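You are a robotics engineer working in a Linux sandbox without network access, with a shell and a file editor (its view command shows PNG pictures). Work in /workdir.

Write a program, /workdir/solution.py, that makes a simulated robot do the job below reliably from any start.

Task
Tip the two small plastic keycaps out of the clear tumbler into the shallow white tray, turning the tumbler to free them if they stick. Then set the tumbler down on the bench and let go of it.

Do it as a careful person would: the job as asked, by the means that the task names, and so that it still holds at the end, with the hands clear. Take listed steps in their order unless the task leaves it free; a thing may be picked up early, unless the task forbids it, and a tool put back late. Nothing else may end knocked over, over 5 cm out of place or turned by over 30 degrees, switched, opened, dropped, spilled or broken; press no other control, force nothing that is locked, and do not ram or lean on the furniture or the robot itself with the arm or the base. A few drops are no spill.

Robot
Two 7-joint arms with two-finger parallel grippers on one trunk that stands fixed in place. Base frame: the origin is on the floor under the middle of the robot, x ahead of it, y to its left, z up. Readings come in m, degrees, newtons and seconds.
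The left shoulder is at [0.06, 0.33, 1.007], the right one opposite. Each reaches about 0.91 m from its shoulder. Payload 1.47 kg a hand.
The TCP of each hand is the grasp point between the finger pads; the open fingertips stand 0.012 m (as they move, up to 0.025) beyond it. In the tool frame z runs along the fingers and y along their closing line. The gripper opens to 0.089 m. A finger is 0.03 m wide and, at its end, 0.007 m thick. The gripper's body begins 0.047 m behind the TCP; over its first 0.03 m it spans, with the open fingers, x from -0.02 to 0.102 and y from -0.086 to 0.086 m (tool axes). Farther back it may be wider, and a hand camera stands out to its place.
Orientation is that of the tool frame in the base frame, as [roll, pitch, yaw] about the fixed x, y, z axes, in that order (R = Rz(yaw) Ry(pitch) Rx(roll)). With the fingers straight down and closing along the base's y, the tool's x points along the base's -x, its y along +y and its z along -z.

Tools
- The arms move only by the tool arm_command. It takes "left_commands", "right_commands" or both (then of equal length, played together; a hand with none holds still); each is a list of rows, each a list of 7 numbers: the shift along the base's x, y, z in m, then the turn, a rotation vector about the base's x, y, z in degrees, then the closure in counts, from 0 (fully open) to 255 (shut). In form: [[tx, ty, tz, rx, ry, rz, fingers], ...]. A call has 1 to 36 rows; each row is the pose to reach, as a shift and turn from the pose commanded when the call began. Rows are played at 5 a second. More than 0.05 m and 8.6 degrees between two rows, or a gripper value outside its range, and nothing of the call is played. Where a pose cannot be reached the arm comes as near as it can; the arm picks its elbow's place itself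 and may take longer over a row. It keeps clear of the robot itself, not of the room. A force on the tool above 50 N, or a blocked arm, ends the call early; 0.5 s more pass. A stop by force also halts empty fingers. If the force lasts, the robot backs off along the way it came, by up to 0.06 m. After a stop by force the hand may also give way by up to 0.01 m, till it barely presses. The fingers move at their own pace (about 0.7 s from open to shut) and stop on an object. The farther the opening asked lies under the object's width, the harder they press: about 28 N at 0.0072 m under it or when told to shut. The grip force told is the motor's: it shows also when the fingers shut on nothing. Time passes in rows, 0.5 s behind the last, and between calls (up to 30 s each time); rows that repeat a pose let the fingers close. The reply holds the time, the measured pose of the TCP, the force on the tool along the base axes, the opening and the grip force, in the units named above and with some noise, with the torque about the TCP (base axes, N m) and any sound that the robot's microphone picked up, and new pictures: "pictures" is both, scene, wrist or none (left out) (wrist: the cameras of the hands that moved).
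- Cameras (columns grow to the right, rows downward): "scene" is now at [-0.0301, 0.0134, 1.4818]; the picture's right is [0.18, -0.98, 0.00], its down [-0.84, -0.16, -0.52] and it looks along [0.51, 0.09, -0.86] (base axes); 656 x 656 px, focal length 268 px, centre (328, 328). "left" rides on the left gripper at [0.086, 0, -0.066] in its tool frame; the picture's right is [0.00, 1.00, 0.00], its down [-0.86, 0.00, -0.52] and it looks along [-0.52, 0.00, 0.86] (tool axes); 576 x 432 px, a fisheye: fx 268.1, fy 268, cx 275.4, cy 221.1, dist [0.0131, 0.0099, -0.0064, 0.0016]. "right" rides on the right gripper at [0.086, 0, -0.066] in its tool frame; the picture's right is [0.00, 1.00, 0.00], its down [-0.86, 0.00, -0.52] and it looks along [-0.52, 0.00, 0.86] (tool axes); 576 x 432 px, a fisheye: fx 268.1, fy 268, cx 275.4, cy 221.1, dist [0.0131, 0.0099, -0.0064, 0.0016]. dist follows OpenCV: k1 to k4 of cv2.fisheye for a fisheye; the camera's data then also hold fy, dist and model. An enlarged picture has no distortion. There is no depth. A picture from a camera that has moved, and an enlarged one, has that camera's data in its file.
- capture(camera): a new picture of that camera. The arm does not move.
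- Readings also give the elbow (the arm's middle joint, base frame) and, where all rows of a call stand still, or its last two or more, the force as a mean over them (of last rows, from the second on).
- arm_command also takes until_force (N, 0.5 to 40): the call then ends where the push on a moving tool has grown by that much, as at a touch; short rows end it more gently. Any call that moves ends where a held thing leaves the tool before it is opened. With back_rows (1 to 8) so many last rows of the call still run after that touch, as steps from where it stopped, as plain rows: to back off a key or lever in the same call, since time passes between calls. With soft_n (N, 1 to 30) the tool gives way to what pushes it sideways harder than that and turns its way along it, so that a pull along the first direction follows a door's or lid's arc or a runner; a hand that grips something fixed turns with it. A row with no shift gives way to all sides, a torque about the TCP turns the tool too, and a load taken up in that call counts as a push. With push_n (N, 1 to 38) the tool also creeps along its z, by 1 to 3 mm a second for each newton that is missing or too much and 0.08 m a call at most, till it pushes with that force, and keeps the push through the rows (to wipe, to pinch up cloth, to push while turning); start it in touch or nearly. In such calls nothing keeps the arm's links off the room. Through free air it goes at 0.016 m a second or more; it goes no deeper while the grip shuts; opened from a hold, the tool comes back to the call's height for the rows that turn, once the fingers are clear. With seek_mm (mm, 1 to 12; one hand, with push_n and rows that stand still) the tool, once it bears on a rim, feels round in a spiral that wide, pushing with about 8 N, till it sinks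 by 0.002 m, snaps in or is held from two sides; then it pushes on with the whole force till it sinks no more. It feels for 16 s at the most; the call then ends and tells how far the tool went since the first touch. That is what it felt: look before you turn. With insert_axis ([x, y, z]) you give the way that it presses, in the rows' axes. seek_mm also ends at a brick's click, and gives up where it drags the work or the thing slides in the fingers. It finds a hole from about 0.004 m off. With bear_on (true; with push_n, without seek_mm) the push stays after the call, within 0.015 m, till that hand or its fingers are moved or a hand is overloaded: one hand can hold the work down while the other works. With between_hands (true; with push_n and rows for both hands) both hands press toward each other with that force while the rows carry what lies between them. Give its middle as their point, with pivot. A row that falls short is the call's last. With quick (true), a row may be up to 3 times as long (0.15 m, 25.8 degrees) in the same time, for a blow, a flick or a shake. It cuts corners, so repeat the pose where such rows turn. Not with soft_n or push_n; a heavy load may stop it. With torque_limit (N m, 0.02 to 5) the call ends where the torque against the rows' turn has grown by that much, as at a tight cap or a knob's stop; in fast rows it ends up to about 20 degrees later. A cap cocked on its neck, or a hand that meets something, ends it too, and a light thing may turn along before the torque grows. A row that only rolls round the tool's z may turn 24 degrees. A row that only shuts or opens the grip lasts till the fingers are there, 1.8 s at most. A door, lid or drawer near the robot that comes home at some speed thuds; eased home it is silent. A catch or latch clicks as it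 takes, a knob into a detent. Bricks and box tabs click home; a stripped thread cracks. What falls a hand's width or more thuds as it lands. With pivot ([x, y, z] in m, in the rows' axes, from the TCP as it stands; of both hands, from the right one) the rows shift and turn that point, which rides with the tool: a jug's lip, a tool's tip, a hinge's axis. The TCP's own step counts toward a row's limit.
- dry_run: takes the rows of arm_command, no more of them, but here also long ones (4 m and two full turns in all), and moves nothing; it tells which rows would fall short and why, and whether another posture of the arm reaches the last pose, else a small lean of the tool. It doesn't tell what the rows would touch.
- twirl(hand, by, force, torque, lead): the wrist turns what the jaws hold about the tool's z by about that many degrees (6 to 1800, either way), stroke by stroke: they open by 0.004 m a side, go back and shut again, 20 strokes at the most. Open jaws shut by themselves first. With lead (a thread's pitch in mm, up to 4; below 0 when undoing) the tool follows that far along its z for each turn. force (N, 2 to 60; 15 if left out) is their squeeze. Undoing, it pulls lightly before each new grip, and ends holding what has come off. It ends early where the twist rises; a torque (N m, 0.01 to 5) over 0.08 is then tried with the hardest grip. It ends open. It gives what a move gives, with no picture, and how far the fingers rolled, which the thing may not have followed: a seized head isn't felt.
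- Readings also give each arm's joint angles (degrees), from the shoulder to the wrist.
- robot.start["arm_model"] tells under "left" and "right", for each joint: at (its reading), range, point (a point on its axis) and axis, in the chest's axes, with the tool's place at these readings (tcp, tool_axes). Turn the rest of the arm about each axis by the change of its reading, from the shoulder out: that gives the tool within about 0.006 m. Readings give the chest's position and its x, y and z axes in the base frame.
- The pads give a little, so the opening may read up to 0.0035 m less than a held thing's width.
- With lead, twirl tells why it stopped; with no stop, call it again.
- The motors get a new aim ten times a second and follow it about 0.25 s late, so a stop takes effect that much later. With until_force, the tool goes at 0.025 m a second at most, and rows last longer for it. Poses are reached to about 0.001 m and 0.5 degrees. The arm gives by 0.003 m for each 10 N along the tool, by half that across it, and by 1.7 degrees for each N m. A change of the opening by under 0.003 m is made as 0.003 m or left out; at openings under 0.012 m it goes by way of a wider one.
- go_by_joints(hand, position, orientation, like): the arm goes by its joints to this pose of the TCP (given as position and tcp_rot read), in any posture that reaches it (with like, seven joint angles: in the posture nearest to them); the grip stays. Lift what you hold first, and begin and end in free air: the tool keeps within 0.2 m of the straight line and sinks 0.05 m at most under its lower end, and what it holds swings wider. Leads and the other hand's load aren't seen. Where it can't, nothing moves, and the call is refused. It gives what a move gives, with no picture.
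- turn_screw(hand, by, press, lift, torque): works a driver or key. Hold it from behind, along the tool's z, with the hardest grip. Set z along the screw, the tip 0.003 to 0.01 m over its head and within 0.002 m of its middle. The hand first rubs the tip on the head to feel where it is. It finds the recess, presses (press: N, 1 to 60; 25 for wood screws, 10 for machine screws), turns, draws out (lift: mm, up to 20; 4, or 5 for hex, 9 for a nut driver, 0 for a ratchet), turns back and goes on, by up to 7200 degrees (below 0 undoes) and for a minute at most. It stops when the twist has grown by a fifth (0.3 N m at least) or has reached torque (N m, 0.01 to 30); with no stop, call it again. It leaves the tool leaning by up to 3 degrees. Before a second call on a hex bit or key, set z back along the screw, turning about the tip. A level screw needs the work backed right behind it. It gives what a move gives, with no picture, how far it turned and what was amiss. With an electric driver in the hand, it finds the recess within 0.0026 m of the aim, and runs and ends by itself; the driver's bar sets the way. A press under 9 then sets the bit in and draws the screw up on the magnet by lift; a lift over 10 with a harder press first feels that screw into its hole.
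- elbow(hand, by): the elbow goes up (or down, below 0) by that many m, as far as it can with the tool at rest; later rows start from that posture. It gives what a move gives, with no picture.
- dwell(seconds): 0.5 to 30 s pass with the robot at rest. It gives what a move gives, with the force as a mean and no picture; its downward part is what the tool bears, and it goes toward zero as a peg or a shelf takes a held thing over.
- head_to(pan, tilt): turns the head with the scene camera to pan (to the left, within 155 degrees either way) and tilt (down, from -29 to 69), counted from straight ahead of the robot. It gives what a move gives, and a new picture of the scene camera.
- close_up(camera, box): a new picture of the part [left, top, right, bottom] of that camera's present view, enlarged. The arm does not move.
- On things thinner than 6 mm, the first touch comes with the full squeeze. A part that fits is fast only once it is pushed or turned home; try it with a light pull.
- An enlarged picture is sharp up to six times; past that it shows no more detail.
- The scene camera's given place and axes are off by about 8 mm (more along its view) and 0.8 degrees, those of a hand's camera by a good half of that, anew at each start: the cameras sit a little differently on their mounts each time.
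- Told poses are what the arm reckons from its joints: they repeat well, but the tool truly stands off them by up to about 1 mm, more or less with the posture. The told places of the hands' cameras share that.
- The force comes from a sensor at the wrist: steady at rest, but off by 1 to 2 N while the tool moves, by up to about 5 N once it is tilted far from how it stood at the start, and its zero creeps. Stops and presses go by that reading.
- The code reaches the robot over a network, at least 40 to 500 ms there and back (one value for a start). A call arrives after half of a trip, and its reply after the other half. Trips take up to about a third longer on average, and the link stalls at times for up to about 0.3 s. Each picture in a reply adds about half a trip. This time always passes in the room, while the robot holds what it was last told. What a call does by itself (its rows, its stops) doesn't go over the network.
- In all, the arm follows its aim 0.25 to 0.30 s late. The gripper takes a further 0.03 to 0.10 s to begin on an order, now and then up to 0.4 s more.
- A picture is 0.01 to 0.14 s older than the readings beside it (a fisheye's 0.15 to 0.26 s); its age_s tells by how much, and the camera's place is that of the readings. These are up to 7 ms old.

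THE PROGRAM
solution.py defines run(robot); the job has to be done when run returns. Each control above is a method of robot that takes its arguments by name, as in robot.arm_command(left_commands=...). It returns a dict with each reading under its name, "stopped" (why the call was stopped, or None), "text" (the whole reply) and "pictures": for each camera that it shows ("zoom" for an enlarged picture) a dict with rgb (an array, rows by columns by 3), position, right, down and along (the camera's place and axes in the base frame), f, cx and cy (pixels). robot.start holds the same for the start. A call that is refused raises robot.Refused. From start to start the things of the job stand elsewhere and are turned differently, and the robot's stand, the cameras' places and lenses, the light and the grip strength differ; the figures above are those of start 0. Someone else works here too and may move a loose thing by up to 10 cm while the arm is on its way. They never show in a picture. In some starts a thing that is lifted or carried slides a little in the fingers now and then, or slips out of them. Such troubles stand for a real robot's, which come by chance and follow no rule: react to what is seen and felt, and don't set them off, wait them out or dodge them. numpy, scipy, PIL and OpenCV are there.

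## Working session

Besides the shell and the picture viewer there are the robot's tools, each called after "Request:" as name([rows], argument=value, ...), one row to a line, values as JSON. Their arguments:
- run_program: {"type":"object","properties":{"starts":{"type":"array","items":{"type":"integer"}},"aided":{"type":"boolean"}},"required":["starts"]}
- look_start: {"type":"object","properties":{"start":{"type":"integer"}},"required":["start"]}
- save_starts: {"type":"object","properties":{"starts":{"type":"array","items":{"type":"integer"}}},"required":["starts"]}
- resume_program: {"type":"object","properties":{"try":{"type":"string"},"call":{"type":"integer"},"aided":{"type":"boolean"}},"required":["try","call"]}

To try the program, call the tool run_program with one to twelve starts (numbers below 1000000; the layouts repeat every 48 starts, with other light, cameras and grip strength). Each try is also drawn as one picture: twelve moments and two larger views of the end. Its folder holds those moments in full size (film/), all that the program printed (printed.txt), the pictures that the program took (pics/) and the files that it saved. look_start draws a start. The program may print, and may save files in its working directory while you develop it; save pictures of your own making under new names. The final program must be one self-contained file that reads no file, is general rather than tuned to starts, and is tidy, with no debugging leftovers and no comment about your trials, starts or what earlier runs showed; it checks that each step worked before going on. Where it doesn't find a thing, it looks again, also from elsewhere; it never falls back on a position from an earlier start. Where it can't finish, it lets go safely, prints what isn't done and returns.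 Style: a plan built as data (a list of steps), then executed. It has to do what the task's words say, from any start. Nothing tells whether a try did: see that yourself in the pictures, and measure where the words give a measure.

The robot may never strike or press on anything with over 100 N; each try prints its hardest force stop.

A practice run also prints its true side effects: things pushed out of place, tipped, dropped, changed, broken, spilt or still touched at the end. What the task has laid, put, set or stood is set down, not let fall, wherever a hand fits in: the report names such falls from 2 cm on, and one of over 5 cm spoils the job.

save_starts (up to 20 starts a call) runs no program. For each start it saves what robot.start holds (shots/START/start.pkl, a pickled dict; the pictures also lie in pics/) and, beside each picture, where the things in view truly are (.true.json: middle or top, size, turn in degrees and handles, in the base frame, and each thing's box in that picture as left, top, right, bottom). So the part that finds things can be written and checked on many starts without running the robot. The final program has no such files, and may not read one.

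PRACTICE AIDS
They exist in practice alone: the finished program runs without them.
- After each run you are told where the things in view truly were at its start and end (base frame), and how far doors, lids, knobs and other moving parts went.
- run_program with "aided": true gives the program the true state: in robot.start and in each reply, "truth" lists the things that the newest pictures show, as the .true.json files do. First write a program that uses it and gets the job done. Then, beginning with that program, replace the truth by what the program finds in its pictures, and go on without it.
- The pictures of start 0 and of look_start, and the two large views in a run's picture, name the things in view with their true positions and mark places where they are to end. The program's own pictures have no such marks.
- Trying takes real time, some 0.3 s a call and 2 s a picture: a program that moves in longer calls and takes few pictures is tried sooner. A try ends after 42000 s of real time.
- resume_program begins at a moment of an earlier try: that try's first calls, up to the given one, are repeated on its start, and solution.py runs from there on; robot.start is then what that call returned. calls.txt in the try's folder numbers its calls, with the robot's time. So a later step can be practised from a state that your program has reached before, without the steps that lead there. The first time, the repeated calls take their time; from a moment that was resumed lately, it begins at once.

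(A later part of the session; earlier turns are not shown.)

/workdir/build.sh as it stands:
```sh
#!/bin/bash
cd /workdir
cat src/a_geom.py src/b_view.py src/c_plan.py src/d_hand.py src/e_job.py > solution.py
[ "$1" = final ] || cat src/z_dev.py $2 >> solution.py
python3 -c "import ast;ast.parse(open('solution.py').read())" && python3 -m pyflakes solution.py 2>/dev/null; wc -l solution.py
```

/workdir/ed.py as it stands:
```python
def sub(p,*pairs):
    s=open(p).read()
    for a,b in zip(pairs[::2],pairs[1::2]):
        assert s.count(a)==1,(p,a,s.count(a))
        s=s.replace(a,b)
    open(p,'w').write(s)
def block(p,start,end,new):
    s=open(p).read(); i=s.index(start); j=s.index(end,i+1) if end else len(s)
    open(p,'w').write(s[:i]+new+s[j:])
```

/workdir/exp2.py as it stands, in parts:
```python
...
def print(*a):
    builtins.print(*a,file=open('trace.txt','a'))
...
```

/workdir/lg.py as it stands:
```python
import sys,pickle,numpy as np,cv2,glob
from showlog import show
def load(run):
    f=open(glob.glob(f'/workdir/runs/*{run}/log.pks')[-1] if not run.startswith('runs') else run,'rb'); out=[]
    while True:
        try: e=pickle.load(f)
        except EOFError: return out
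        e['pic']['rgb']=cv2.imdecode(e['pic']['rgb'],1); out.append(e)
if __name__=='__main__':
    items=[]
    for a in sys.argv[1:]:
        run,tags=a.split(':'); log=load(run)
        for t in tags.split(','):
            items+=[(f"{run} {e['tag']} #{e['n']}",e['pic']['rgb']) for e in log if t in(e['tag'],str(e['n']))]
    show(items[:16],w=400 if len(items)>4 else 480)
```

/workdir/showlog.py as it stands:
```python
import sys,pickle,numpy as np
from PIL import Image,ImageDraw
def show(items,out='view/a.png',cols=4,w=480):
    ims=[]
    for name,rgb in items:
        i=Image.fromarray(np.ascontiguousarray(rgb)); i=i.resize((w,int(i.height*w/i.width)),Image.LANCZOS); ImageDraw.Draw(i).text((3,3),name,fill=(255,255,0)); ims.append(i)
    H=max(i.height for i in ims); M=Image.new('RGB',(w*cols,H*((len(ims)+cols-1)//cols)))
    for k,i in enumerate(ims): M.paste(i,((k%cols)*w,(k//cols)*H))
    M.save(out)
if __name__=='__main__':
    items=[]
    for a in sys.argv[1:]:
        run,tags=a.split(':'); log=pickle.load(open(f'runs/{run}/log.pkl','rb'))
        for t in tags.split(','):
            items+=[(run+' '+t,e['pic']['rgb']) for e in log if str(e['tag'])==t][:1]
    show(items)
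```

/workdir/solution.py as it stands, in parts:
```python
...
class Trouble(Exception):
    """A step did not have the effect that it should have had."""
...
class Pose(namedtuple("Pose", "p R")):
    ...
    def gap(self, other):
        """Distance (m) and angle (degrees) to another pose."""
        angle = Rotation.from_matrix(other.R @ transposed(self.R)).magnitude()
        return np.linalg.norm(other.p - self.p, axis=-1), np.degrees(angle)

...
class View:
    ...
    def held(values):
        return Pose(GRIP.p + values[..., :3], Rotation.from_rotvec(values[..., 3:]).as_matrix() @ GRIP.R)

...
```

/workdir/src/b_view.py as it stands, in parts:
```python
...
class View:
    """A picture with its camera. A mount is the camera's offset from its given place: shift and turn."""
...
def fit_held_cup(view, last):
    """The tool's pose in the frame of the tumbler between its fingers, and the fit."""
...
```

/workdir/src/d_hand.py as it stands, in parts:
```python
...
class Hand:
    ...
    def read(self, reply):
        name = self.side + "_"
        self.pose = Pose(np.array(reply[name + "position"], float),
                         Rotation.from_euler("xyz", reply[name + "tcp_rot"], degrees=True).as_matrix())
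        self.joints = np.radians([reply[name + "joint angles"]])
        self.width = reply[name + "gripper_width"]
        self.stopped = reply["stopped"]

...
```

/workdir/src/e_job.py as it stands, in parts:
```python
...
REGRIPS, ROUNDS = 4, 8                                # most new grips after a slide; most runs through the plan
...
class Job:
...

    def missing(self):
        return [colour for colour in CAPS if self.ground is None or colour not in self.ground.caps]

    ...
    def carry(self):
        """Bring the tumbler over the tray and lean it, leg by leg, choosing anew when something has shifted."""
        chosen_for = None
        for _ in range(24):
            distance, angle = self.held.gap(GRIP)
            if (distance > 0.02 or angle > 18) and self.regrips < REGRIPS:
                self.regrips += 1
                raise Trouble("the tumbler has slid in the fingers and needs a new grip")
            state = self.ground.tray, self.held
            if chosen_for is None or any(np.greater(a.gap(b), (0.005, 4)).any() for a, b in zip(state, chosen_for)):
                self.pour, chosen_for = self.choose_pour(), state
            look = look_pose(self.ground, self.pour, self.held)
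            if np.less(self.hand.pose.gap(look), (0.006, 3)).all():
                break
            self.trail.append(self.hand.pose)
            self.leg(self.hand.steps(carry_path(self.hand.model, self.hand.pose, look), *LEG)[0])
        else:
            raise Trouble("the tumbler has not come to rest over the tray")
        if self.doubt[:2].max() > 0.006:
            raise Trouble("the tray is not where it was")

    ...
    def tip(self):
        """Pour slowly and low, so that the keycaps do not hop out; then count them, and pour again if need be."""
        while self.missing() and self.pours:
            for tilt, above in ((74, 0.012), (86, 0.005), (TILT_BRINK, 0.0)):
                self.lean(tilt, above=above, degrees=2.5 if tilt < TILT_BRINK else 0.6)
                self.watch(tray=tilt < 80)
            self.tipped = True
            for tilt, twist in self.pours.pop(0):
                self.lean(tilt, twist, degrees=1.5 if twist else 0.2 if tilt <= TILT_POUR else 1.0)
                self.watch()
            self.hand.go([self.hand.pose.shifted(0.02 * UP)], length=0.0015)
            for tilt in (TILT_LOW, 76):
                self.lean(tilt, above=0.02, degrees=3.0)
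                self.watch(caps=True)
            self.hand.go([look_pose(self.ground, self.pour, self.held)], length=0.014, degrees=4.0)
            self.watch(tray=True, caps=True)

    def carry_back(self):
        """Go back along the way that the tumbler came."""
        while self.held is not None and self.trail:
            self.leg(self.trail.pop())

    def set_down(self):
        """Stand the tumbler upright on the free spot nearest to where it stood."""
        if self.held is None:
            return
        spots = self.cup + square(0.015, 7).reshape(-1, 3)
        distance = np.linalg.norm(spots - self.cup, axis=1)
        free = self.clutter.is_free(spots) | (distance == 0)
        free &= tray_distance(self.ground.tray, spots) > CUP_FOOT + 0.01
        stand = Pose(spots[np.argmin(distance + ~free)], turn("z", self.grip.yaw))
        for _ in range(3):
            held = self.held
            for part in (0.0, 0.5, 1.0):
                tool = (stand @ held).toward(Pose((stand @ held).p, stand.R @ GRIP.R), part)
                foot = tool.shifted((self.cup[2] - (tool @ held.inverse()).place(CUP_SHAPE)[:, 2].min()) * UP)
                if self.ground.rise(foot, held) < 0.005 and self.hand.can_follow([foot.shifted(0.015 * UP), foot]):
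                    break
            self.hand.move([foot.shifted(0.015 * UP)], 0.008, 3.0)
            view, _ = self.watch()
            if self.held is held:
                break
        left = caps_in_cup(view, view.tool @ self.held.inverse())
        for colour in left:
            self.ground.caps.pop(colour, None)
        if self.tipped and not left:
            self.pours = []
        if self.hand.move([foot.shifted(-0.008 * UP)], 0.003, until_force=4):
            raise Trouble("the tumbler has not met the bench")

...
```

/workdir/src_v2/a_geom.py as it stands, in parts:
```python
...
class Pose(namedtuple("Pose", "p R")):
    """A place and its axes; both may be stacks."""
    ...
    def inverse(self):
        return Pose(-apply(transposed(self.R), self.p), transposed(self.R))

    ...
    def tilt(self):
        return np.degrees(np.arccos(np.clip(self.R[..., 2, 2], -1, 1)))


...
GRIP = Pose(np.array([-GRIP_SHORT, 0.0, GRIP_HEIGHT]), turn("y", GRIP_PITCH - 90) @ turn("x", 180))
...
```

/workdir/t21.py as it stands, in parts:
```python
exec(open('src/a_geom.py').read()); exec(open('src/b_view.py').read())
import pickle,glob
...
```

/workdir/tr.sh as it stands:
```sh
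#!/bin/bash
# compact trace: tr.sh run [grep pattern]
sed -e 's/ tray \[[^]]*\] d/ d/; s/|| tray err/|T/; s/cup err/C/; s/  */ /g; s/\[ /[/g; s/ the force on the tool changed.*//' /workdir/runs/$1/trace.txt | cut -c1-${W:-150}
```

Request:
run_program(starts=[240,241,242,243,244,245,246,247,248,249,250,251])

```text
start 240: the program ran to its end; ended at 135 s after 86 calls; force stops 0; side effects: none; picture: runs/017_start240/film.png
truly, at the start (base frame, m): tumbler middle [0.7, 0.12, 0.786], turned 180.0 degrees; weighing tray middle [0.658, -0.042, 0.747], turned 164.0 degrees
truly, at the end (base frame, m): tumbler middle [0.701, 0.12, 0.786], turned 171.0 degrees; weighing tray middle [0.658, -0.042, 0.747], turned 164.0 degrees; spare keycap middle [0.653, -0.057, 0.751], turned -31.0 degrees; spare keycap middle [0.673, -0.042, 0.751], turned -5.0 degrees
truly, parts that move: charger lid turns from 0 (shut) to 110 (open) degrees: -0 at the start, -0 to -0 on the way, -0 at the end; small computer's power button slides from 0 (shut) to 2 (open) mm: -0 at the start, -0 to -0 on the way, -0 at the end
Done: both keycaps lie in the tray and the tumbler stands on the bench.

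start 241: the program ran to its end; ended at 144 s after 95 calls; force stops 0; side effects: none; picture: runs/017_start241/film.png
truly, at the start (base frame, m): tumbler middle [0.7, 0.07, 0.786], turned 180.0 degrees; weighing tray middle [0.582, -0.108, 0.747], turned -72.0 degrees
truly, at the end (base frame, m): tumbler middle [0.699, 0.071, 0.786], turned -180.0 degrees; weighing tray middle [0.582, -0.108, 0.747], turned -72.0 degrees; spare keycap middle [0.6, -0.124, 0.749], turned -70.0 degrees; spare keycap middle [0.591, -0.1, 0.749], turned -15.0 degrees
truly, parts that move: charger lid turns from 0 (shut) to 110 (open) degrees: -0 at the start, -0 to -0 on the way, -0 at the end
Done: both keycaps lie in the tray and the tumbler stands on the bench.

start 242: the program ran to its end; ended at 146 s after 107 calls; force stops 0; side effects: none; picture: runs/017_start242/film.png
truly, at the start (base frame, m): tumbler middle [0.75, 0.17, 0.786], turned 180.0 degrees; weighing tray middle [0.695, -0.224, 0.747], turned 7.0 degrees
truly, at the end (base frame, m): tumbler middle [0.75, 0.169, 0.786], turned 180.0 degrees; weighing tray middle [0.695, -0.224, 0.747], turned 7.0 degrees; spare keycap middle [0.677, -0.228, 0.754], turned 142.0 degrees; spare keycap middle [0.671, -0.239, 0.749], turned 49.0 degrees
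truly, parts that move: charger lid turns from 0 (shut) to 110 (open) degrees: -0 at the start, -0 to -0 on the way, -0 at the end; ink pad lid turns from 0 (shut) to 178 (open) degrees: 178 at the start, 178 to 178 on the way, 178 at the end
Done: both keycaps lie in the tray and the tumbler stands on the bench.

start 243: the program ran to its end; ended at 157 s after 98 calls; force stops 0; side effects: none; picture: runs/017_start243/film.png
truly, at the start (base frame, m): tumbler middle [0.7, 0.07, 0.786], turned 180.0 degrees; weighing tray middle [0.662, -0.247, 0.747], turned -53.0 degrees
truly, at the end (base frame, m): tumbler middle [0.699, 0.07, 0.786], turned 176.0 degrees; weighing tray middle [0.662, -0.247, 0.747], turned -53.0 degrees; spare keycap middle [0.662, -0.262, 0.751], turned -75.0 degrees; spare keycap middle [0.659, -0.246, 0.751], turned -61.0 degrees
truly, parts that move: charger lid turns from 0 (shut) to 110 (open) degrees: -0 at the start, -0 to -0 on the way, -0 at the end; small computer's power button slides from 0 (shut) to 2 (open) mm: -0 at the start, -0 to -0 on the way, -0 at the end; ink pad lid turns from 0 (shut) to 178 (open) degrees: 178 at the start, 178 to 178 on the way, 178 at the end
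Done: both keycaps lie in the tray and the tumbler stands on the bench.

start 244: the program ran to its end; ended at 184 s after 99 calls; force stops 0; side effects: none; picture: runs/017_start244/film.png
truly, at the start (base frame, m): tumbler middle [0.7, 0.17, 0.786], turned 180.0 degrees; weighing tray middle [0.595, -0.163, 0.747], turned 91.0 degrees
truly, at the end (base frame, m): tumbler middle [0.698, 0.17, 0.786], turned 173.0 degrees; weighing tray middle [0.595, -0.163, 0.747], turned 91.0 degrees; spare keycap middle [0.589, -0.168, 0.751], turned 2.0 degrees; spare keycap middle [0.6, -0.158, 0.751], turned -96.0 degrees
truly, parts that move: charger lid turns from 0 (shut) to 110 (open) degrees: -0 at the start, -0 to -0 on the way, -0 at the end; ink pad lid turns from 0 (shut) to 178 (open) degrees: 178 at the start, 178 to 178 on the way, 178 at the end
Done: both keycaps lie in the tray and the tumbler stands on the bench.

start 245: the program ran to its end; ended at 136 s after 95 calls; force stops 0; side effects: none; picture: runs/017_start245/film.png
truly, at the start (base frame, m): tumbler middle [0.7, 0.12, 0.786], turned 180.0 degrees; weighing tray middle [0.668, -0.03, 0.747], turned -161.0 degrees
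truly, at the end (base frame, m): tumbler middle [0.701, 0.12, 0.786], turned -179.0 degrees; weighing tray middle [0.668, -0.03, 0.747], turned -161.0 degrees; spare keycap middle [0.676, -0.038, 0.749], turned 43.0 degrees; spare keycap middle [0.667, -0.015, 0.751], turned 109.0 degrees
truly, parts that move: charger lid turns from 0 (shut) to 110 (open) degrees: -0 at the start, -0 to -0 on the way, -0 at the end; small computer's power button slides from 0 (shut) to 2 (open) mm: -0 at the start, -0 to -0 on the way, -0 at the end; ink pad lid turns from 0 (shut) to 178 (open) degrees: 178 at the start, 178 to 178 on the way, 178 at the end
Done: both keycaps lie in the tray and the tumbler stands on the bench.

start 246: the program ran to its end; ended at 186 s after 111 calls; force stops 0; side effects: none; picture: runs/017_start246/film.png
truly, at the start (base frame, m): tumbler middle [0.7, 0.12, 0.786], turned 180.0 degrees; weighing tray middle [0.689, -0.187, 0.747], turned 57.0 degrees
truly, at the end (base frame, m): tumbler middle [0.701, 0.119, 0.786], turned -176.0 degrees; weighing tray middle [0.689, -0.187, 0.747], turned 57.0 degrees; spare keycap middle [0.683, -0.18, 0.751], turned -170.0 degrees; spare keycap middle [0.684, -0.168, 0.751], turned -179.0 degrees
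truly, parts that move: small computer's power button slides from 0 (shut) to 2 (open) mm: -0 at the start, -0 to -0 on the way, -0 at the end; ink pad lid turns from 0 (shut) to 178 (open) degrees: 178 at the start, 178 to 178 on the way, 178 at the end; charger lid turns from 0 (shut) to 110 (open) degrees: -0 at the start, -0 to -0 on the way, -0 at the end
Done: both keycaps lie in the tray and the tumbler stands on the bench.

start 247: the program ran to its end; ended at 129 s after 87 calls; force stops 0; side effects: none; picture: runs/017_start247/film.png
truly, at the start (base frame, m): tumbler middle [0.7, 0.07, 0.786], turned 180.0 degrees; weighing tray middle [0.842, 0.05, 0.747], turned -39.0 degrees
truly, at the end (base frame, m): tumbler middle [0.699, 0.069, 0.786], turned 180.0 degrees; weighing tray middle [0.842, 0.05, 0.747], turned -39.0 degrees; spare keycap middle [0.824, 0.054, 0.749], turned 171.0 degrees
truly, parts that move: charger lid turns from 0 (shut) to 110 (open) degrees: -0 at the start, -0 to -0 on the way, -0 at the end; small computer's power button slides from 0 (shut) to 2 (open) mm: -0 at the start, -0 to -0 on the way, -0 at the end; ink pad lid turns from 0 (shut) to 178 (open) degrees: 178 at the start, 178 to 178 on the way, 178 at the end
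Done: both keycaps lie in the tray and the tumbler stands on the bench.

start 248: the program ran to its end; ended at 168 s after 114 calls; force stops 0; side effects: none; picture: runs/017_start248/film.png
truly, at the start (base frame, m): tumbler middle [0.7, 0.17, 0.786], turned 180.0 degrees; weighing tray middle [0.581, -0.2, 0.747], turned -8.0 degrees
truly, at the end (base frame, m): tumbler middle [0.699, 0.169, 0.786], turned -174.0 degrees; weighing tray middle [0.581, -0.2, 0.747], turned -8.0 degrees; spare keycap middle [0.578, -0.206, 0.751], turned 32.0 degrees; spare keycap middle [0.57, -0.174, 0.749], turned 89.0 degrees
truly, parts that move: charger lid turns from 0 (shut) to 110 (open) degrees: -0 at the start, -0 to -0 on the way, -0 at the end; small computer's power button slides from 0 (shut) to 2 (open) mm: -0 at the start, -0 to -0 on the way, -0 at the end
Done: both keycaps lie in the tray and the tumbler stands on the bench.

start 249: the program ran to its end; ended at 124 s after 94 calls; force stops 0; side effects: none; picture: runs/017_start249/film.png
truly, at the start (base frame, m): tumbler middle [0.75, 0.07, 0.786], turned 180.0 degrees; weighing tray middle [0.625, -0.098, 0.747], turned 164.0 degrees
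truly, at the end (base frame, m): tumbler middle [0.747, 0.071, 0.786], turned -168.0 degrees; weighing tray middle [0.625, -0.098, 0.747], turned 164.0 degrees; spare keycap middle [0.628, -0.109, 0.751], turned -35.0 degrees; spare keycap middle [0.62, -0.103, 0.751], turned -35.0 degrees
truly, parts that move: charger lid turns from 0 (shut) to 110 (open) degrees: -0 at the start, -0 to -0 on the way, -0 at the end
Done: both keycaps lie in the tray and the tumbler stands on the bench.

start 250: the program ran to its end; ended at 181 s after 121 calls; force stops 0; side effects: none; picture: runs/017_start250/film.png
truly, at the start (base frame, m): tumbler middle [0.75, 0.12, 0.786], turned 180.0 degrees; weighing tray middle [0.687, -0.057, 0.747], turned -21.0 degrees
truly, at the end (base frame, m): tumbler middle [0.748, 0.121, 0.786], turned -177.0 degrees; weighing tray middle [0.687, -0.057, 0.747], turned -21.0 degrees; spare keycap middle [0.681, -0.067, 0.751], turned -22.0 degrees; spare keycap middle [0.697, -0.043, 0.749], turned 46.0 degrees
truly, parts that move: charger lid turns from 0 (shut) to 110 (open) degrees: -0 at the start, -0 to -0 on the way, -0 at the end
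Could not carry it to the tray: the tumbler has slid in the fingers and needs a new grip.
Done: both keycaps lie in the tray and the tumbler stands on the bench.

start 251: the program ran to its end; ended at 132 s after 86 calls; force stops 0; side effects: none; picture: runs/017_start251/film.png
truly, at the start (base frame, m): tumbler middle [0.75, 0.07, 0.786], turned 180.0 degrees; weighing tray middle [0.861, -0.099, 0.747], turned -91.0 degrees
truly, at the end (base frame, m): tumbler middle [0.749, 0.071, 0.786], turned -179.0 degrees; weighing tray middle [0.861, -0.099, 0.747], turned -91.0 degrees; spare keycap middle [0.845, -0.084, 0.751], turned -27.0 degrees; spare keycap middle [0.865, -0.071, 0.751], turned -90.0 degrees
truly, parts that move: small computer's power button slides from 0 (shut) to 2 (open) mm: -0 at the start, -0 to -0 on the way, -0 at the end
Done: both keycaps lie in the tray and the tumbler stands on the bench.
```

```bash
cd /workdir && python3 sm.py 017 | sed 's/fell.*//'
```

```text
240 R-10c0.84 slip4/3@36t84 slip7/8@48t104 slip12/14@57t73 
241 R-13c0.83 
242 L18c1.22 slip4/1@59t106 
243 R-13c0.82 slip15/1@15t0 
244 R-7c0.85 
245 L27c0.95 slip5/2@41t86 
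246 R80c0.85 slip7/0@36t8 
247 L22c1.35 
248 L32c1.01 slip4/2@40t25 slip8/5@64t107 slip7/1@85t1 
249 R-14c0.86 slip6/3@63t56 
250 R4c1.02 slip23/2@20t2 carry_FAILED_#20 R3c1.02 slip4/0@48t1 slip9/3@50t3 slip13/0@98t22 
251 R61c1.33 
```

```bash
cd /workdir && cat > ends.py <<'E'
import sys,glob,pickle,cv2,numpy as np
from lg import load
tiles=[]
for f in sorted(glob.glob(f'runs/{sys.argv[1]}_*/log.pks'),key=lambda s:int(s.split('start')[-1][:-8])):
    L=[e for e in load(f) if e['cam']=='zoom' and e['pic']['f']>1000]
    img=cv2.resize(L[-1]['pic']['rgb'],(260,260),interpolation=cv2.INTER_AREA)[...,::-1].copy()
    cv2.putText(img,f.split('start')[-1][:-8],(4,18),0,.6,(0,0,255),2); tiles.append(img)
while len(tiles)%6: tiles.append(np.zeros_like(tiles[0]))
cv2.imwrite('view/a.png',np.vstack([np.hstack(tiles[i:i+6]) for i in range(0,len(tiles),6)]))
E
python3 ends.py 017; W=110 ./tr.sh 017_start240 | sed -n '15,36p'
```

```text
 #26 w0.0752 F[0.1 -0.1 -2.5] slip 0/0 tilt 10 lip 124 d4 
 #28 w0.0752 F[0.3 0.1 -2.6] slip 0/0 tilt 26 lip 115 d1 
 #30 w0.0752 F[0. 0.1 -2.7] slip 0/0 tilt 41 lip 100 d1 
 #32 w0.0752 F[0.3 0.3 -2.6] slip 0/0 tilt 58 lip 80 d0 
carry ok #32 t=43 cpu 1.6 
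 #34 w0.0752 F[-0.1 -0.1 -2.6] slip 2/1 tilt 73 lip 37 d2 
 #36 w0.0747 F[0. 0.2 -2.5] slip 4/3 tilt 84 lip 19 d2 
 #38 w0.0747 F[-0.1 0. -2.5] slip 4/3 tilt 92 lip 8 d2 
 #40 w0.0747 F[-0.3 -0.1 -2.6] slip 4/3 tilt 95 lip 5 d2 
 #42 w0.0745 F[-0.3 0. -2.5] slip 4/3 tilt 98 lip 4 d2 
 #44 w0.0745 F[-0.1 0. -2.8] slip 5/5 tilt 99 lip 5 d2 
 #46 w0.0745 F[-0.1 -0.4 -2.6] slip 5/5 tilt 104 lip 4 d2 
 #48 w0.0735 F[-0.2 -0.1 -2.5] slip 7/8 tilt 104 lip 4 d2 
 #50 w0.0735 F[-0.2 -0.1 -2.7] slip 7/8 tilt 110 lip 5 d2 
 #52 w0.0735 F[0. 0.2 -2.5] slip 7/8 tilt 113 lip 4 d2 
 #55 w0.0732 F[0. -0.2 -2.5] slip 9/10 tilt 96 lip 24 d2 ob
 #57 w0.0732 F[0.1 0.2 -2.5] slip 12/14 tilt 73 lip 45 d2 ob
 #59 w0.0732 F[0.1 0. -2.6] slip 12/14 tilt 57 lip 79 d3 ob
tip ok #59 t=99 cpu 2.1 
 #61 w0.0732 F[0.2 0.2 -2.7] slip 12/14 tilt 27 lip 115 d1 ob
 #63 w0.0732 F[0.1 0.2 -2.7] slip 12/14 tilt 12 lip 123 d2 ob
 #65 w0.0732 F[0.1 -0.2 -3.2] slip 12/14 tilt 6 lip 125 d3 ob
```

View /workdir/view/a.png

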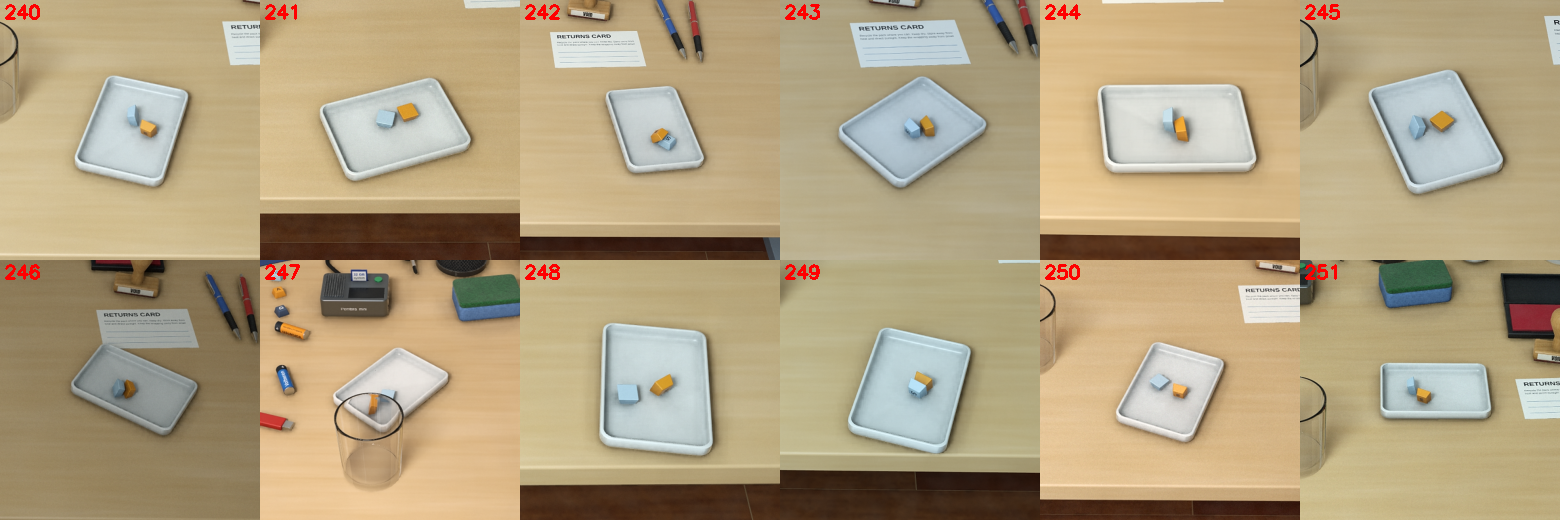

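```bash
cd /workdir && cat > t22.py <<'E'
exec(open('src/a_geom.py').read()); exec(open('src/b_view.py').read())
from lg import load,show
import sys
for run in sys.argv[1:]:
    last=GRIP; prev=None; out=[]; items=[]
    for e in load(run):
        if e['tag']=='take': last=GRIP
        if e['tag'] not in('take','lift','carry','tip','carry_back','set_down'): continue
        v=View(e['pic'],Pose(*e['pose'])); v.mount=e['mount']
        last,fit=fit_held_cup(v,last)
        # cup axis, seen in the tool frame: where it crosses the finger's two edges (x=+-15 mm)
        c=last.inverse(); a=c.R[:,2]; zs=[(c.p+a*(x-c.p[0])/a[0])[2]*1e3 for x in(-.015,.015)]
        cur=(round(zs[0]),round(zs[1]),round(last.p[2]*1e3),round(np.degrees(fit.values[4])))
        if prev is None or max(abs(np.subtract(cur,prev)))>1:
            out.append('#%d t%.0f w%.1f %s'%(e['n'],(v.tool@c).tilt(),e['width']*1e3,cur)); prev=cur; items.append((str(e['n']),e['pic']['rgb']))
    print(run,' | '.join(out))
    if run==sys.argv[1]: show([items[0],items[-2],items[-1]],w=480)
E
python3 t22.py 017_start240 017_start248 016_start114 016_start76 011_start67 014_start29 014_start30 008_start19
```

```text
017_start240 #13 t0 w75.2 (10, 0, 38, 0) | #34 t73 w75.2 (12, 1, 38, 1) | #36 t84 w74.7 (14, 2, 38, 3) | #42 t97 w74.5 (16, 3, 38, 4) | #46 t103 w74.5 (17, 4, 39, 6) | #48 t104 w73.5 (20, 5, 38, 8) | #55 t96 w73.2 (23, 6, 37, 10) | #57 t73 w73.2 (28, 9, 37, 14) | #67 t15 w73.2 (30, 10, 37, 15)
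017_start248 #13 t2 w74.8 (12, 1, 37, 2) | #24 t0 w74.8 (11, 1, 37, 0) | #40 t25 w73.6 (13, 3, 37, 1) | #52 t92 w73.6 (15, 4, 36, 1) | #58 t101 w73.6 (13, 3, 36, 0) | #64 t107 w73.2 (18, 5, 33, 5) | #77 t33 w73.2 (20, 7, 34, 6) | #85 t1 w73.2 (16, 6, 35, 1) | #89 t1 w73.2 (16, 6, 37, 0)
016_start114 #15 t0 w74.8 (11, 1, 38, 0) | #45 t59 w74.0 (13, 3, 37, 0) | #47 t72 w73.7 (15, 4, 37, 2) | #51 t88 w73.7 (20, 6, 36, 7) | #58 t103 w73.7 (18, 5, 36, 5) | #66 t111 w73.7 (20, 6, 37, 7) | #71 t73 w73.2 (22, 7, 36, 9) | #81 t3 w73.2 (21, 5, 37, 10)
016_start76 #13 t1 w75.2 (11, 1, 38, 1) | #15 t0 w77.1 (9, 0, 53, 0) | #38 t55 w76.8 (13, 2, 52, 3) | #58 t108 w76.8 (15, 2, 52, 5) | #63 t96 w76.8 (13, 1, 51, 4) | #71 t49 w76.8 (17, 3, 52, 7) | #81 t12 w76.8 (16, 1, 53, 7) | #91 t6 w76.4 (16, 3, 53, 6) | #97 t0 w75.2 (18, 5, 53, 5)
011_start67 #13 t1 w75.2 (12, 2, 39, 1) | #20 t1 w76.8 (11, 1, 54, 1) | #27 t30 w76.8 (14, 3, 53, 3) | #45 t101 w76.8 (15, 2, 52, 6) | #51 t108 w76.5 (20, 3, 53, 11) | #60 t37 w76.5 (21, 5, 53, 11) | #66 t9 w76.0 (23, 6, 54, 12) | #72 t11 w75.2 (23, 6, 54, 10)
014_start29 #14 t1 w73.6 (11, 1, 38, 1) | #36 t71 w73.2 (15, 3, 35, 3) | #57 t96 w73.2 (19, 5, 32, 6) | #61 t58 w73.2 (19, 5, 34, 6) | #71 t6 w73.2 (17, 4, 34, 6)
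014_start30 #13 t1 w74.8 (13, 2, 40, 1) | #15 t5 w76.9 (7, 0, 69, -5) | #34 t1 w75.2 (12, 2, 40, 0) | #55 t58 w73.5 (13, 4, 39, 0) | #57 t71 w73.5 (17, 5, 37, 2) | #84 t47 w72.9 (22, 9, 32, 5)
008_start19 #14 t0 w73.2 (10, 0, 37, 0) | #23 t23 w75.3 (15, 3, 48, 5) | #38 t95 w75.3 (15, 3, 50, 5) | #59 t45 w74.7 (16, 3, 48, 5)
```

View /workdir/view/a.png

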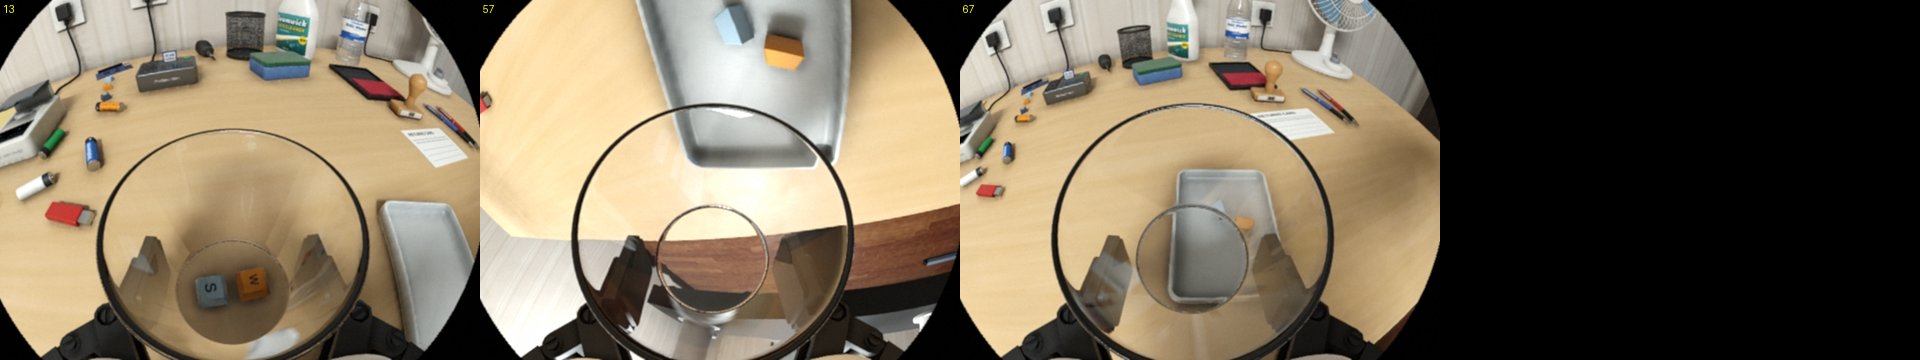

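```bash
cd /workdir && python3 - <<'E'
from ed import *
sub('src/e_job.py','''            distance, angle = self.held.gap(GRIP)
            if (distance > 0.02 or angle > 18) and self.regrips < REGRIPS:
                self.regrips += 1
                raise Trouble("the tumbler has slid in the fingers and needs a new grip")
''','''            self.mind_grip()
''',
'''    def missing(self):''','''    def mind_grip(self):
        """Give up this grip if the tumbler has slid far in it, or has crept toward the fingertips."""
        distance, angle = self.held.gap(GRIP)
        if (distance > 0.02 or angle > 18 or GRIP.p[0] - self.held.p[0] > 0.008) and self.regrips < REGRIPS:
            self.regrips += 1
            raise Trouble("the tumbler has slid in the fingers and needs a new grip")

    def missing(self):''',
'''        while self.missing() and self.pours:
''','''        while self.missing() and self.pours:
            self.mind_grip()
''')
E
./build.sh final; cp solution.py final_a.py; grep -n "truth\|open(\|pickle\|trace\|start [0-9]" solution.py; md5sum solution.py
```

```text
1142 solution.py
0ce905b06b1cdfabdb97ae1239c89161  solution.py
```

Request:
run_program(starts=[32,33,34,35,36,37])

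```text
start 32: the program ran to its end; ended at 118 s after 82 calls; force stops 0; side effects: none; picture: runs/018_start32/film.png
truly, at the start (base frame, m): tumbler middle [0.7, 0.12, 0.786], turned 180.0 degrees; weighing tray middle [0.852, -0.034, 0.747], turned -16.0 degrees; usb stick middle [0.78, 0.251, 0.744], turned -108.0 degrees; white rechargeable battery middle [0.824, 0.311, 0.747], turned -160.0 degrees; blue rechargeable battery middle [0.859, 0.244, 0.747], turned 110.0 degrees
truly, at the end (base frame, m): tumbler middle [0.7, 0.121, 0.786], turned -180.0 degrees; weighing tray middle [0.852, -0.034, 0.747], turned -16.0 degrees; spare keycap middle [0.829, -0.017, 0.751], turned -150.0 degrees; spare keycap middle [0.835, -0.03, 0.749], turned -65.0 degrees
truly, parts that move: charger lid turns from 0 (shut) to 110 (open) degrees: -0 at the start, -0 to -0 on the way, -0 at the end; small computer's power button slides from 0 (shut) to 2 (open) mm: -0 at the start, -0 to -0 on the way, -0 at the end
Done: both keycaps lie in the tray and the tumbler stands on the bench.

start 33: the program ran to its end; ended at 113 s after 86 calls; force stops 0; side effects: none; picture: runs/018_start33/film.png
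truly, at the start (base frame, m): tumbler middle [0.7, 0.07, 0.786], turned 180.0 degrees; weighing tray middle [0.901, -0.038, 0.747], turned -64.0 degrees
truly, at the end (base frame, m): tumbler middle [0.701, 0.068, 0.786], turned 180.0 degrees; weighing tray middle [0.901, -0.038, 0.747], turned -64.0 degrees; spare keycap middle [0.864, -0.036, 0.749], turned 0.0 degrees; spare keycap middle [0.887, -0.012, 0.749], turned -38.0 degrees
truly, parts that move: small computer's power button slides from 0 (shut) to 2 (open) mm: -0 at the start, -0 to -0 on the way, -0 at the end
Done: both keycaps lie in the tray and the tumbler stands on the bench.

start 34: the program ran to its end; ended at 140 s after 86 calls; force stops 0; side effects: none; picture: runs/018_start34/film.png
truly, at the start (base frame, m): tumbler middle [0.7, 0.07, 0.786], turned 180.0 degrees; weighing tray middle [0.83, -0.124, 0.747], turned -75.0 degrees
truly, at the end (base frame, m): tumbler middle [0.698, 0.07, 0.786], turned -180.0 degrees; weighing tray middle [0.83, -0.124, 0.747], turned -75.0 degrees; spare keycap middle [0.836, -0.119, 0.751], turned -176.0 degrees; spare keycap middle [0.842, -0.13, 0.751], turned -88.0 degrees
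truly, parts that move: charger lid turns from 0 (shut) to 110 (open) degrees: -0 at the start, -0 to -0 on the way, -0 at the end; small computer's power button slides from 0 (shut) to 2 (open) mm: -0 at the start, -0 to -0 on the way, -0 at the end; ink pad lid turns from 0 (shut) to 178 (open) degrees: 178 at the start, 178 to 178 on the way, 178 at the end
Done: both keycaps lie in the tray and the tumbler stands on the bench.

start 35: the program ran to its end; ended at 182 s after 103 calls; force stops 0; side effects: none; picture: runs/018_start35/film.png
truly, at the start (base frame, m): tumbler middle [0.7, 0.17, 0.786], turned 180.0 degrees; weighing tray middle [0.656, -0.157, 0.747], turned 159.0 degrees
truly, at the end (base frame, m): tumbler middle [0.701, 0.171, 0.786], turned -180.0 degrees; weighing tray middle [0.656, -0.157, 0.747], turned 159.0 degrees; spare keycap middle [0.654, -0.176, 0.751], turned -22.0 degrees; spare keycap middle [0.676, -0.162, 0.751], turned -38.0 degrees
truly, parts that move: charger lid turns from 0 (shut) to 110 (open) degrees: -0 at the start, -0 to -0 on the way, -0 at the end; ink pad lid turns from 0 (shut) to 178 (open) degrees: 178 at the start, 178 to 178 on the way, 178 at the end
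Done: both keycaps lie in the tray and the tumbler stands on the bench.

start 36: the program ran to its end; ended at 136 s after 94 calls; force stops 0; side effects: none; picture: runs/018_start36/film.png
truly, at the start (base frame, m): tumbler middle [0.7, 0.17, 0.786], turned 180.0 degrees; weighing tray middle [0.555, 0.056, 0.747], turned -61.0 degrees
truly, at the end (base frame, m): tumbler middle [0.698, 0.17, 0.786], turned 177.0 degrees; weighing tray middle [0.555, 0.056, 0.747], turned -61.0 degrees; spare keycap middle [0.549, 0.038, 0.751], turned -35.0 degrees; spare keycap middle [0.567, 0.06, 0.751], turned -56.0 degrees
truly, parts that move: charger lid turns from 0 (shut) to 110 (open) degrees: -0 at the start, -0 to -0 on the way, -0 at the end
Done: both keycaps lie in the tray and the tumbler stands on the bench.

start 37: the program ran to its end; ended at 146 s after 94 calls; force stops 0; side effects: none; picture: runs/018_start37/film.png
truly, at the start (base frame, m): tumbler middle [0.75, 0.07, 0.786], turned 180.0 degrees; weighing tray middle [0.646, -0.174, 0.747], turned -66.0 degrees
truly, at the end (base frame, m): tumbler middle [0.75, 0.07, 0.786], turned 179.0 degrees; weighing tray middle [0.646, -0.174, 0.747], turned -66.0 degrees; spare keycap middle [0.641, -0.174, 0.751], turned -44.0 degrees; spare keycap middle [0.653, -0.183, 0.749], turned -45.0 degrees
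truly, parts that move: charger lid turns from 0 (shut) to 110 (open) degrees: -0 at the start, -0 to -0 on the way, -0 at the end
Done: both keycaps lie in the tray and the tumbler stands on the bench.
```

Request:
run_program(starts=[303,316,321,318,317,299,300,301,302,304,305,307])

```text
start 303: the program ran to its end; ended at 142 s after 88 calls; force stops 0; side effects: none; picture: runs/019_start303/film.png
truly, at the start (base frame, m): tumbler middle [0.7, 0.02, 0.786], turned 180.0 degrees; weighing tray middle [0.905, -0.097, 0.747], turned -75.0 degrees
truly, at the end (base frame, m): tumbler middle [0.7, 0.019, 0.786], turned 179.0 degrees; weighing tray middle [0.905, -0.097, 0.747], turned -75.0 degrees; spare keycap middle [0.904, -0.079, 0.751], turned 176.0 degrees; spare keycap middle [0.893, -0.067, 0.751], turned -53.0 degrees
truly, parts that move: charger lid turns from 0 (shut) to 110 (open) degrees: -0 at the start, -0 to -0 on the way, -0 at the end; small computer's power button slides from 0 (shut) to 2 (open) mm: -0 at the start, -0 to -0 on the way, -0 at the end
Done: both keycaps lie in the tray and the tumbler stands on the bench.

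start 316: the program ran to its end; ended at 122 s after 86 calls; force stops 0; side effects: none; picture: runs/019_start316/film.png
truly, at the start (base frame, m): tumbler middle [0.7, 0.12, 0.786], turned 180.0 degrees; weighing tray middle [0.888, 0.116, 0.747], turned 133.0 degrees
truly, at the end (base frame, m): tumbler middle [0.699, 0.119, 0.786], turned 179.0 degrees; weighing tray middle [0.888, 0.116, 0.747], turned 133.0 degrees; spare keycap middle [0.886, 0.142, 0.751], turned 95.0 degrees; spare keycap middle [0.861, 0.133, 0.749], turned 139.0 degrees
truly, parts that move: charger lid turns from 0 (shut) to 110 (open) degrees: -0 at the start, -0 to -0 on the way, -0 at the end; small computer's power button slides from 0 (shut) to 2 (open) mm: -0 at the start, -0 to -0 on the way, -0 at the end
Done: both keycaps lie in the tray and the tumbler stands on the bench.

start 321: the program ran to its end; ended at 251 s after 169 calls; force stops 0; side effects: none; picture: runs/019_start321/film.png
truly, at the start (base frame, m): tumbler middle [0.7, 0.07, 0.786], turned 180.0 degrees; weighing tray middle [0.901, -0.038, 0.747], turned -64.0 degrees
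truly, at the end (base frame, m): tumbler middle [0.702, 0.071, 0.786], turned -178.0 degrees; weighing tray middle [0.891, -0.024, 0.747], turned -63.0 degrees; spare keycap middle [0.87, -0.059, 0.751], turned -141.0 degrees; spare keycap middle [0.863, -0.014, 0.751], turned -73.0 degrees
truly, parts that move: small computer's power button slides from 0 (shut) to 2 (open) mm: -0 at the start, -0 to -0 on the way, -0 at the end; charger lid turns from 0 (shut) to 110 (open) degrees: -0 at the start, -0 to -0 on the way, -0 at the end
Could not carry it to the tray: the tray cannot be reached with this grip.
Done: both keycaps lie in the tray and the tumbler stands on the bench.

start 318: the program ran to its end; ended at 139 s after 82 calls; force stops 0; side effects: none; picture: runs/019_start318/film.png
truly, at the start (base frame, m): tumbler middle [0.7, 0.12, 0.786], turned 180.0 degrees; weighing tray middle [0.868, -0.042, 0.747], turned -22.0 degrees
truly, at the end (base frame, m): tumbler middle [0.701, 0.12, 0.786], turned -179.0 degrees; weighing tray middle [0.867, -0.041, 0.747], turned -22.0 degrees; spare keycap middle [0.84, -0.02, 0.751], turned -176.0 degrees; spare keycap middle [0.839, -0.03, 0.751], turned 1.0 degrees
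truly, parts that move: charger lid turns from 0 (shut) to 110 (open) degrees: -0 at the start, -0 to -0 on the way, -0 at the end; small computer's power button slides from 0 (shut) to 2 (open) mm: -0 at the start, -0 to -0 on the way, -0 at the end
Done: both keycaps lie in the tray and the tumbler stands on the bench.

start 317: the program ran to its end; ended at 125 s after 86 calls; force stops 0; side effects: none; picture: runs/019_start317/film.png
truly, at the start (base frame, m): tumbler middle [0.7, 0.12, 0.786], turned 180.0 degrees; weighing tray middle [0.864, 0.118, 0.747], turned 95.0 degrees
truly, at the end (base frame, m): tumbler middle [0.7, 0.119, 0.786], turned 180.0 degrees; weighing tray middle [0.864, 0.118, 0.747], turned 95.0 degrees; spare keycap middle [0.87, 0.132, 0.751], turned 83.0 degrees; spare keycap middle [0.846, 0.133, 0.751], turned 159.0 degrees
truly, parts that move: charger lid turns from 0 (shut) to 110 (open) degrees: -0 at the start, -0 to -0 on the way, -0 at the end; small computer's power button slides from 0 (shut) to 2 (open) mm: -0 at the start, -0 to -0 on the way, -0 at the end
Done: both keycaps lie in the tray and the tumbler stands on the bench.

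start 299: the program ran to its end; ended at 143 s after 86 calls; force stops 0; side effects: none; picture: runs/019_start299/film.png
truly, at the start (base frame, m): tumbler middle [0.75, 0.07, 0.786], turned 180.0 degrees; weighing tray middle [0.861, -0.099, 0.747], turned -91.0 degrees
truly, at the end (base frame, m): tumbler middle [0.75, 0.07, 0.786], turned -180.0 degrees; weighing tray middle [0.861, -0.099, 0.747], turned -91.0 degrees; spare keycap middle [0.837, -0.119, 0.751], turned -102.0 degrees; spare keycap middle [0.857, -0.116, 0.751], turned -58.0 degrees
truly, parts that move: charger lid turns from 0 (shut) to 110 (open) degrees: -0 at the start, -0 to -0 on the way, -0 at the end; ink pad lid turns from 0 (shut) to 178 (open) degrees: 178 at the start, 178 to 178 on the way, 178 at the end; small computer's power button slides from 0 (shut) to 2 (open) mm: -0 at the start, -0 to -0 on the way, -0 at the end
Done: both keycaps lie in the tray and the tumbler stands on the bench.

start 300: the program ran to its end; ended at 125 s after 82 calls; force stops 0; side effects: none; picture: runs/019_start300/film.png
truly, at the start (base frame, m): tumbler middle [0.7, 0.12, 0.786], turned 180.0 degrees; weighing tray middle [0.86, -0.058, 0.747], turned 175.0 degrees
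truly, at the end (base frame, m): tumbler middle [0.699, 0.119, 0.786], turned -175.0 degrees; weighing tray middle [0.86, -0.058, 0.747], turned 175.0 degrees; spare keycap middle [0.826, -0.052, 0.749], turned 164.0 degrees; spare keycap middle [0.87, -0.045, 0.751], turned -38.0 degrees
truly, parts that move: charger lid turns from 0 (shut) to 110 (open) degrees: -0 at the start, -0 to -0 on the way, -0 at the end; small computer's power button slides from 0 (shut) to 2 (open) mm: -0 at the start, -0 to -0 on the way, -0 at the end; ink pad lid turns from 0 (shut) to 178 (open) degrees: 178 at the start, 178 to 178 on the way, 178 at the end
Done: both keycaps lie in the tray and the tumbler stands on the bench.

start 301: the program ran to its end; ended at 168 s after 91 calls; force stops 0; side effects: none; picture: runs/019_start301/film.png
truly, at the start (base frame, m): tumbler middle [0.7, 0.12, 0.786], turned 180.0 degrees; weighing tray middle [0.788, -0.05, 0.747], turned -138.0 degrees
truly, at the end (base frame, m): tumbler middle [0.699, 0.122, 0.786], turned -180.0 degrees; weighing tray middle [0.788, -0.05, 0.747], turned -139.0 degrees; spare keycap middle [0.777, -0.061, 0.751], turned 134.0 degrees; spare keycap middle [0.793, -0.051, 0.749], turned 139.0 degrees
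truly, parts that move: charger lid turns from 0 (shut) to 110 (open) degrees: -0 at the start, -0 to -0 on the way, -0 at the end; small computer's power button slides from 0 (shut) to 2 (open) mm: -0 at the start, -0 to -0 on the way, -0 at the end; ink pad lid turns from 0 (shut) to 178 (open) degrees: 178 at the start, 178 to 178 on the way, 178 at the end
Done: both keycaps lie in the tray and the tumbler stands on the bench.

start 302: the program ran to its end; ended at 170 s after 94 calls; force stops 0; side effects: none; picture: runs/019_start302/film.png
truly, at the start (base frame, m): tumbler middle [0.7, 0.07, 0.786], turned 180.0 degrees; weighing tray middle [0.68, -0.2, 0.747], turned -115.0 degrees
truly, at the end (base frame, m): tumbler middle [0.699, 0.072, 0.786], turned -180.0 degrees; weighing tray middle [0.68, -0.2, 0.747], turned -115.0 degrees; spare keycap middle [0.67, -0.208, 0.751], turned -96.0 degrees; spare keycap middle [0.695, -0.208, 0.751], turned -104.0 degrees
truly, parts that move: charger lid turns from 0 (shut) to 110 (open) degrees: -0 at the start, -0 to -0 on the way, -0 at the end; small computer's power button slides from 0 (shut) to 2 (open) mm: -0 at the start, -0 to -0 on the way, -0 at the end; ink pad lid turns from 0 (shut) to 178 (open) degrees: 178 at the start, 178 to 178 on the way, 178 at the end
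Done: both keycaps lie in the tray and the tumbler stands on the bench.

start 304: the program ran to its end; ended at 127 s after 99 calls; force stops 0; side effects: none; picture: runs/019_start304/film.png
truly, at the start (base frame, m): tumbler middle [0.7, 0.12, 0.786], turned 180.0 degrees; weighing tray middle [0.56, -0.094, 0.747], turned 158.0 degrees
truly, at the end (base frame, m): tumbler middle [0.7, 0.119, 0.786], turned 169.0 degrees; weighing tray middle [0.56, -0.094, 0.747], turned 158.0 degrees; spare keycap middle [0.564, -0.11, 0.749], turned -30.0 degrees; spare keycap middle [0.554, -0.097, 0.751], turned -36.0 degrees
truly, parts that move: charger lid turns from 0 (shut) to 110 (open) degrees: -0 at the start, -0 to -0 on the way, -0 at the end; small computer's power button slides from 0 (shut) to 2 (open) mm: -0 at the start, -0 to -0 on the way, -0 at the end
Done: both keycaps lie in the tray and the tumbler stands on the bench.

start 305: the program ran to its end; ended at 145 s after 99 calls; force stops 0; side effects: none; picture: runs/019_start305/film.png
truly, at the start (base frame, m): tumbler middle [0.7, 0.17, 0.786], turned 180.0 degrees; weighing tray middle [0.568, -0.076, 0.747], turned -31.0 degrees
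truly, at the end (base frame, m): tumbler middle [0.699, 0.17, 0.786], turned 180.0 degrees; weighing tray middle [0.568, -0.076, 0.747], turned -32.0 degrees; spare keycap middle [0.566, -0.074, 0.751], turned -38.0 degrees; spare keycap middle [0.58, -0.075, 0.751], turned -42.0 degrees
truly, parts that move: charger lid turns from 0 (shut) to 110 (open) degrees: -0 at the start, -0 to -0 on the way, -0 at the end
Done: both keycaps lie in the tray and the tumbler stands on the bench.

start 307: the program ran to its end; ended at 136 s after 78 calls; force stops 0; side effects: none; picture: runs/019_start307/film.png
truly, at the start (base frame, m): tumbler middle [0.75, 0.07, 0.786], turned 180.0 degrees; weighing tray middle [0.736, -0.072, 0.747], turned -73.0 degrees
truly, at the end (base frame, m): tumbler middle [0.749, 0.07, 0.786], turned -180.0 degrees; weighing tray middle [0.736, -0.072, 0.747], turned -73.0 degrees; spare keycap middle [0.729, -0.08, 0.751], turned -64.0 degrees; spare keycap middle [0.754, -0.097, 0.749], turned -53.0 degrees
truly, parts that move: charger lid turns from 0 (shut) to 110 (open) degrees: -0 at the start, -0 to -0 on the way, -0 at the end; small computer's power button slides from 0 (shut) to 2 (open) mm: -0 at the start, -0 to -0 on the way, -0 at the end
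Done: both keycaps lie in the tray and the tumbler stands on the bench.
```

```bash
cd /workdir && ./build.sh dev
```

```text
1207 solution.py
```

Request:
run_program(starts=[321], aided=true)

```text
start 321: the program ran to its end; ended at 122 s after 90 calls; force stops 0; side effects: none; picture: runs/020_start321/film.png
truly, at the start (base frame, m): tumbler middle [0.7, 0.07, 0.786], turned 180.0 degrees; weighing tray middle [0.901, -0.038, 0.747], turned -64.0 degrees
truly, at the end (base frame, m): tumbler middle [0.701, 0.07, 0.786], turned -179.0 degrees; weighing tray middle [0.901, -0.038, 0.747], turned -64.0 degrees; spare keycap middle [0.863, -0.038, 0.751], turned 42.0 degrees; spare keycap middle [0.887, -0.019, 0.751], turned -99.0 degrees
truly, parts that move: small computer's power button slides from 0 (shut) to 2 (open) mm: -0 at the start, -0 to -0 on the way, -0 at the end
Done: both keycaps lie in the tray and the tumbler stands on the bench.
```

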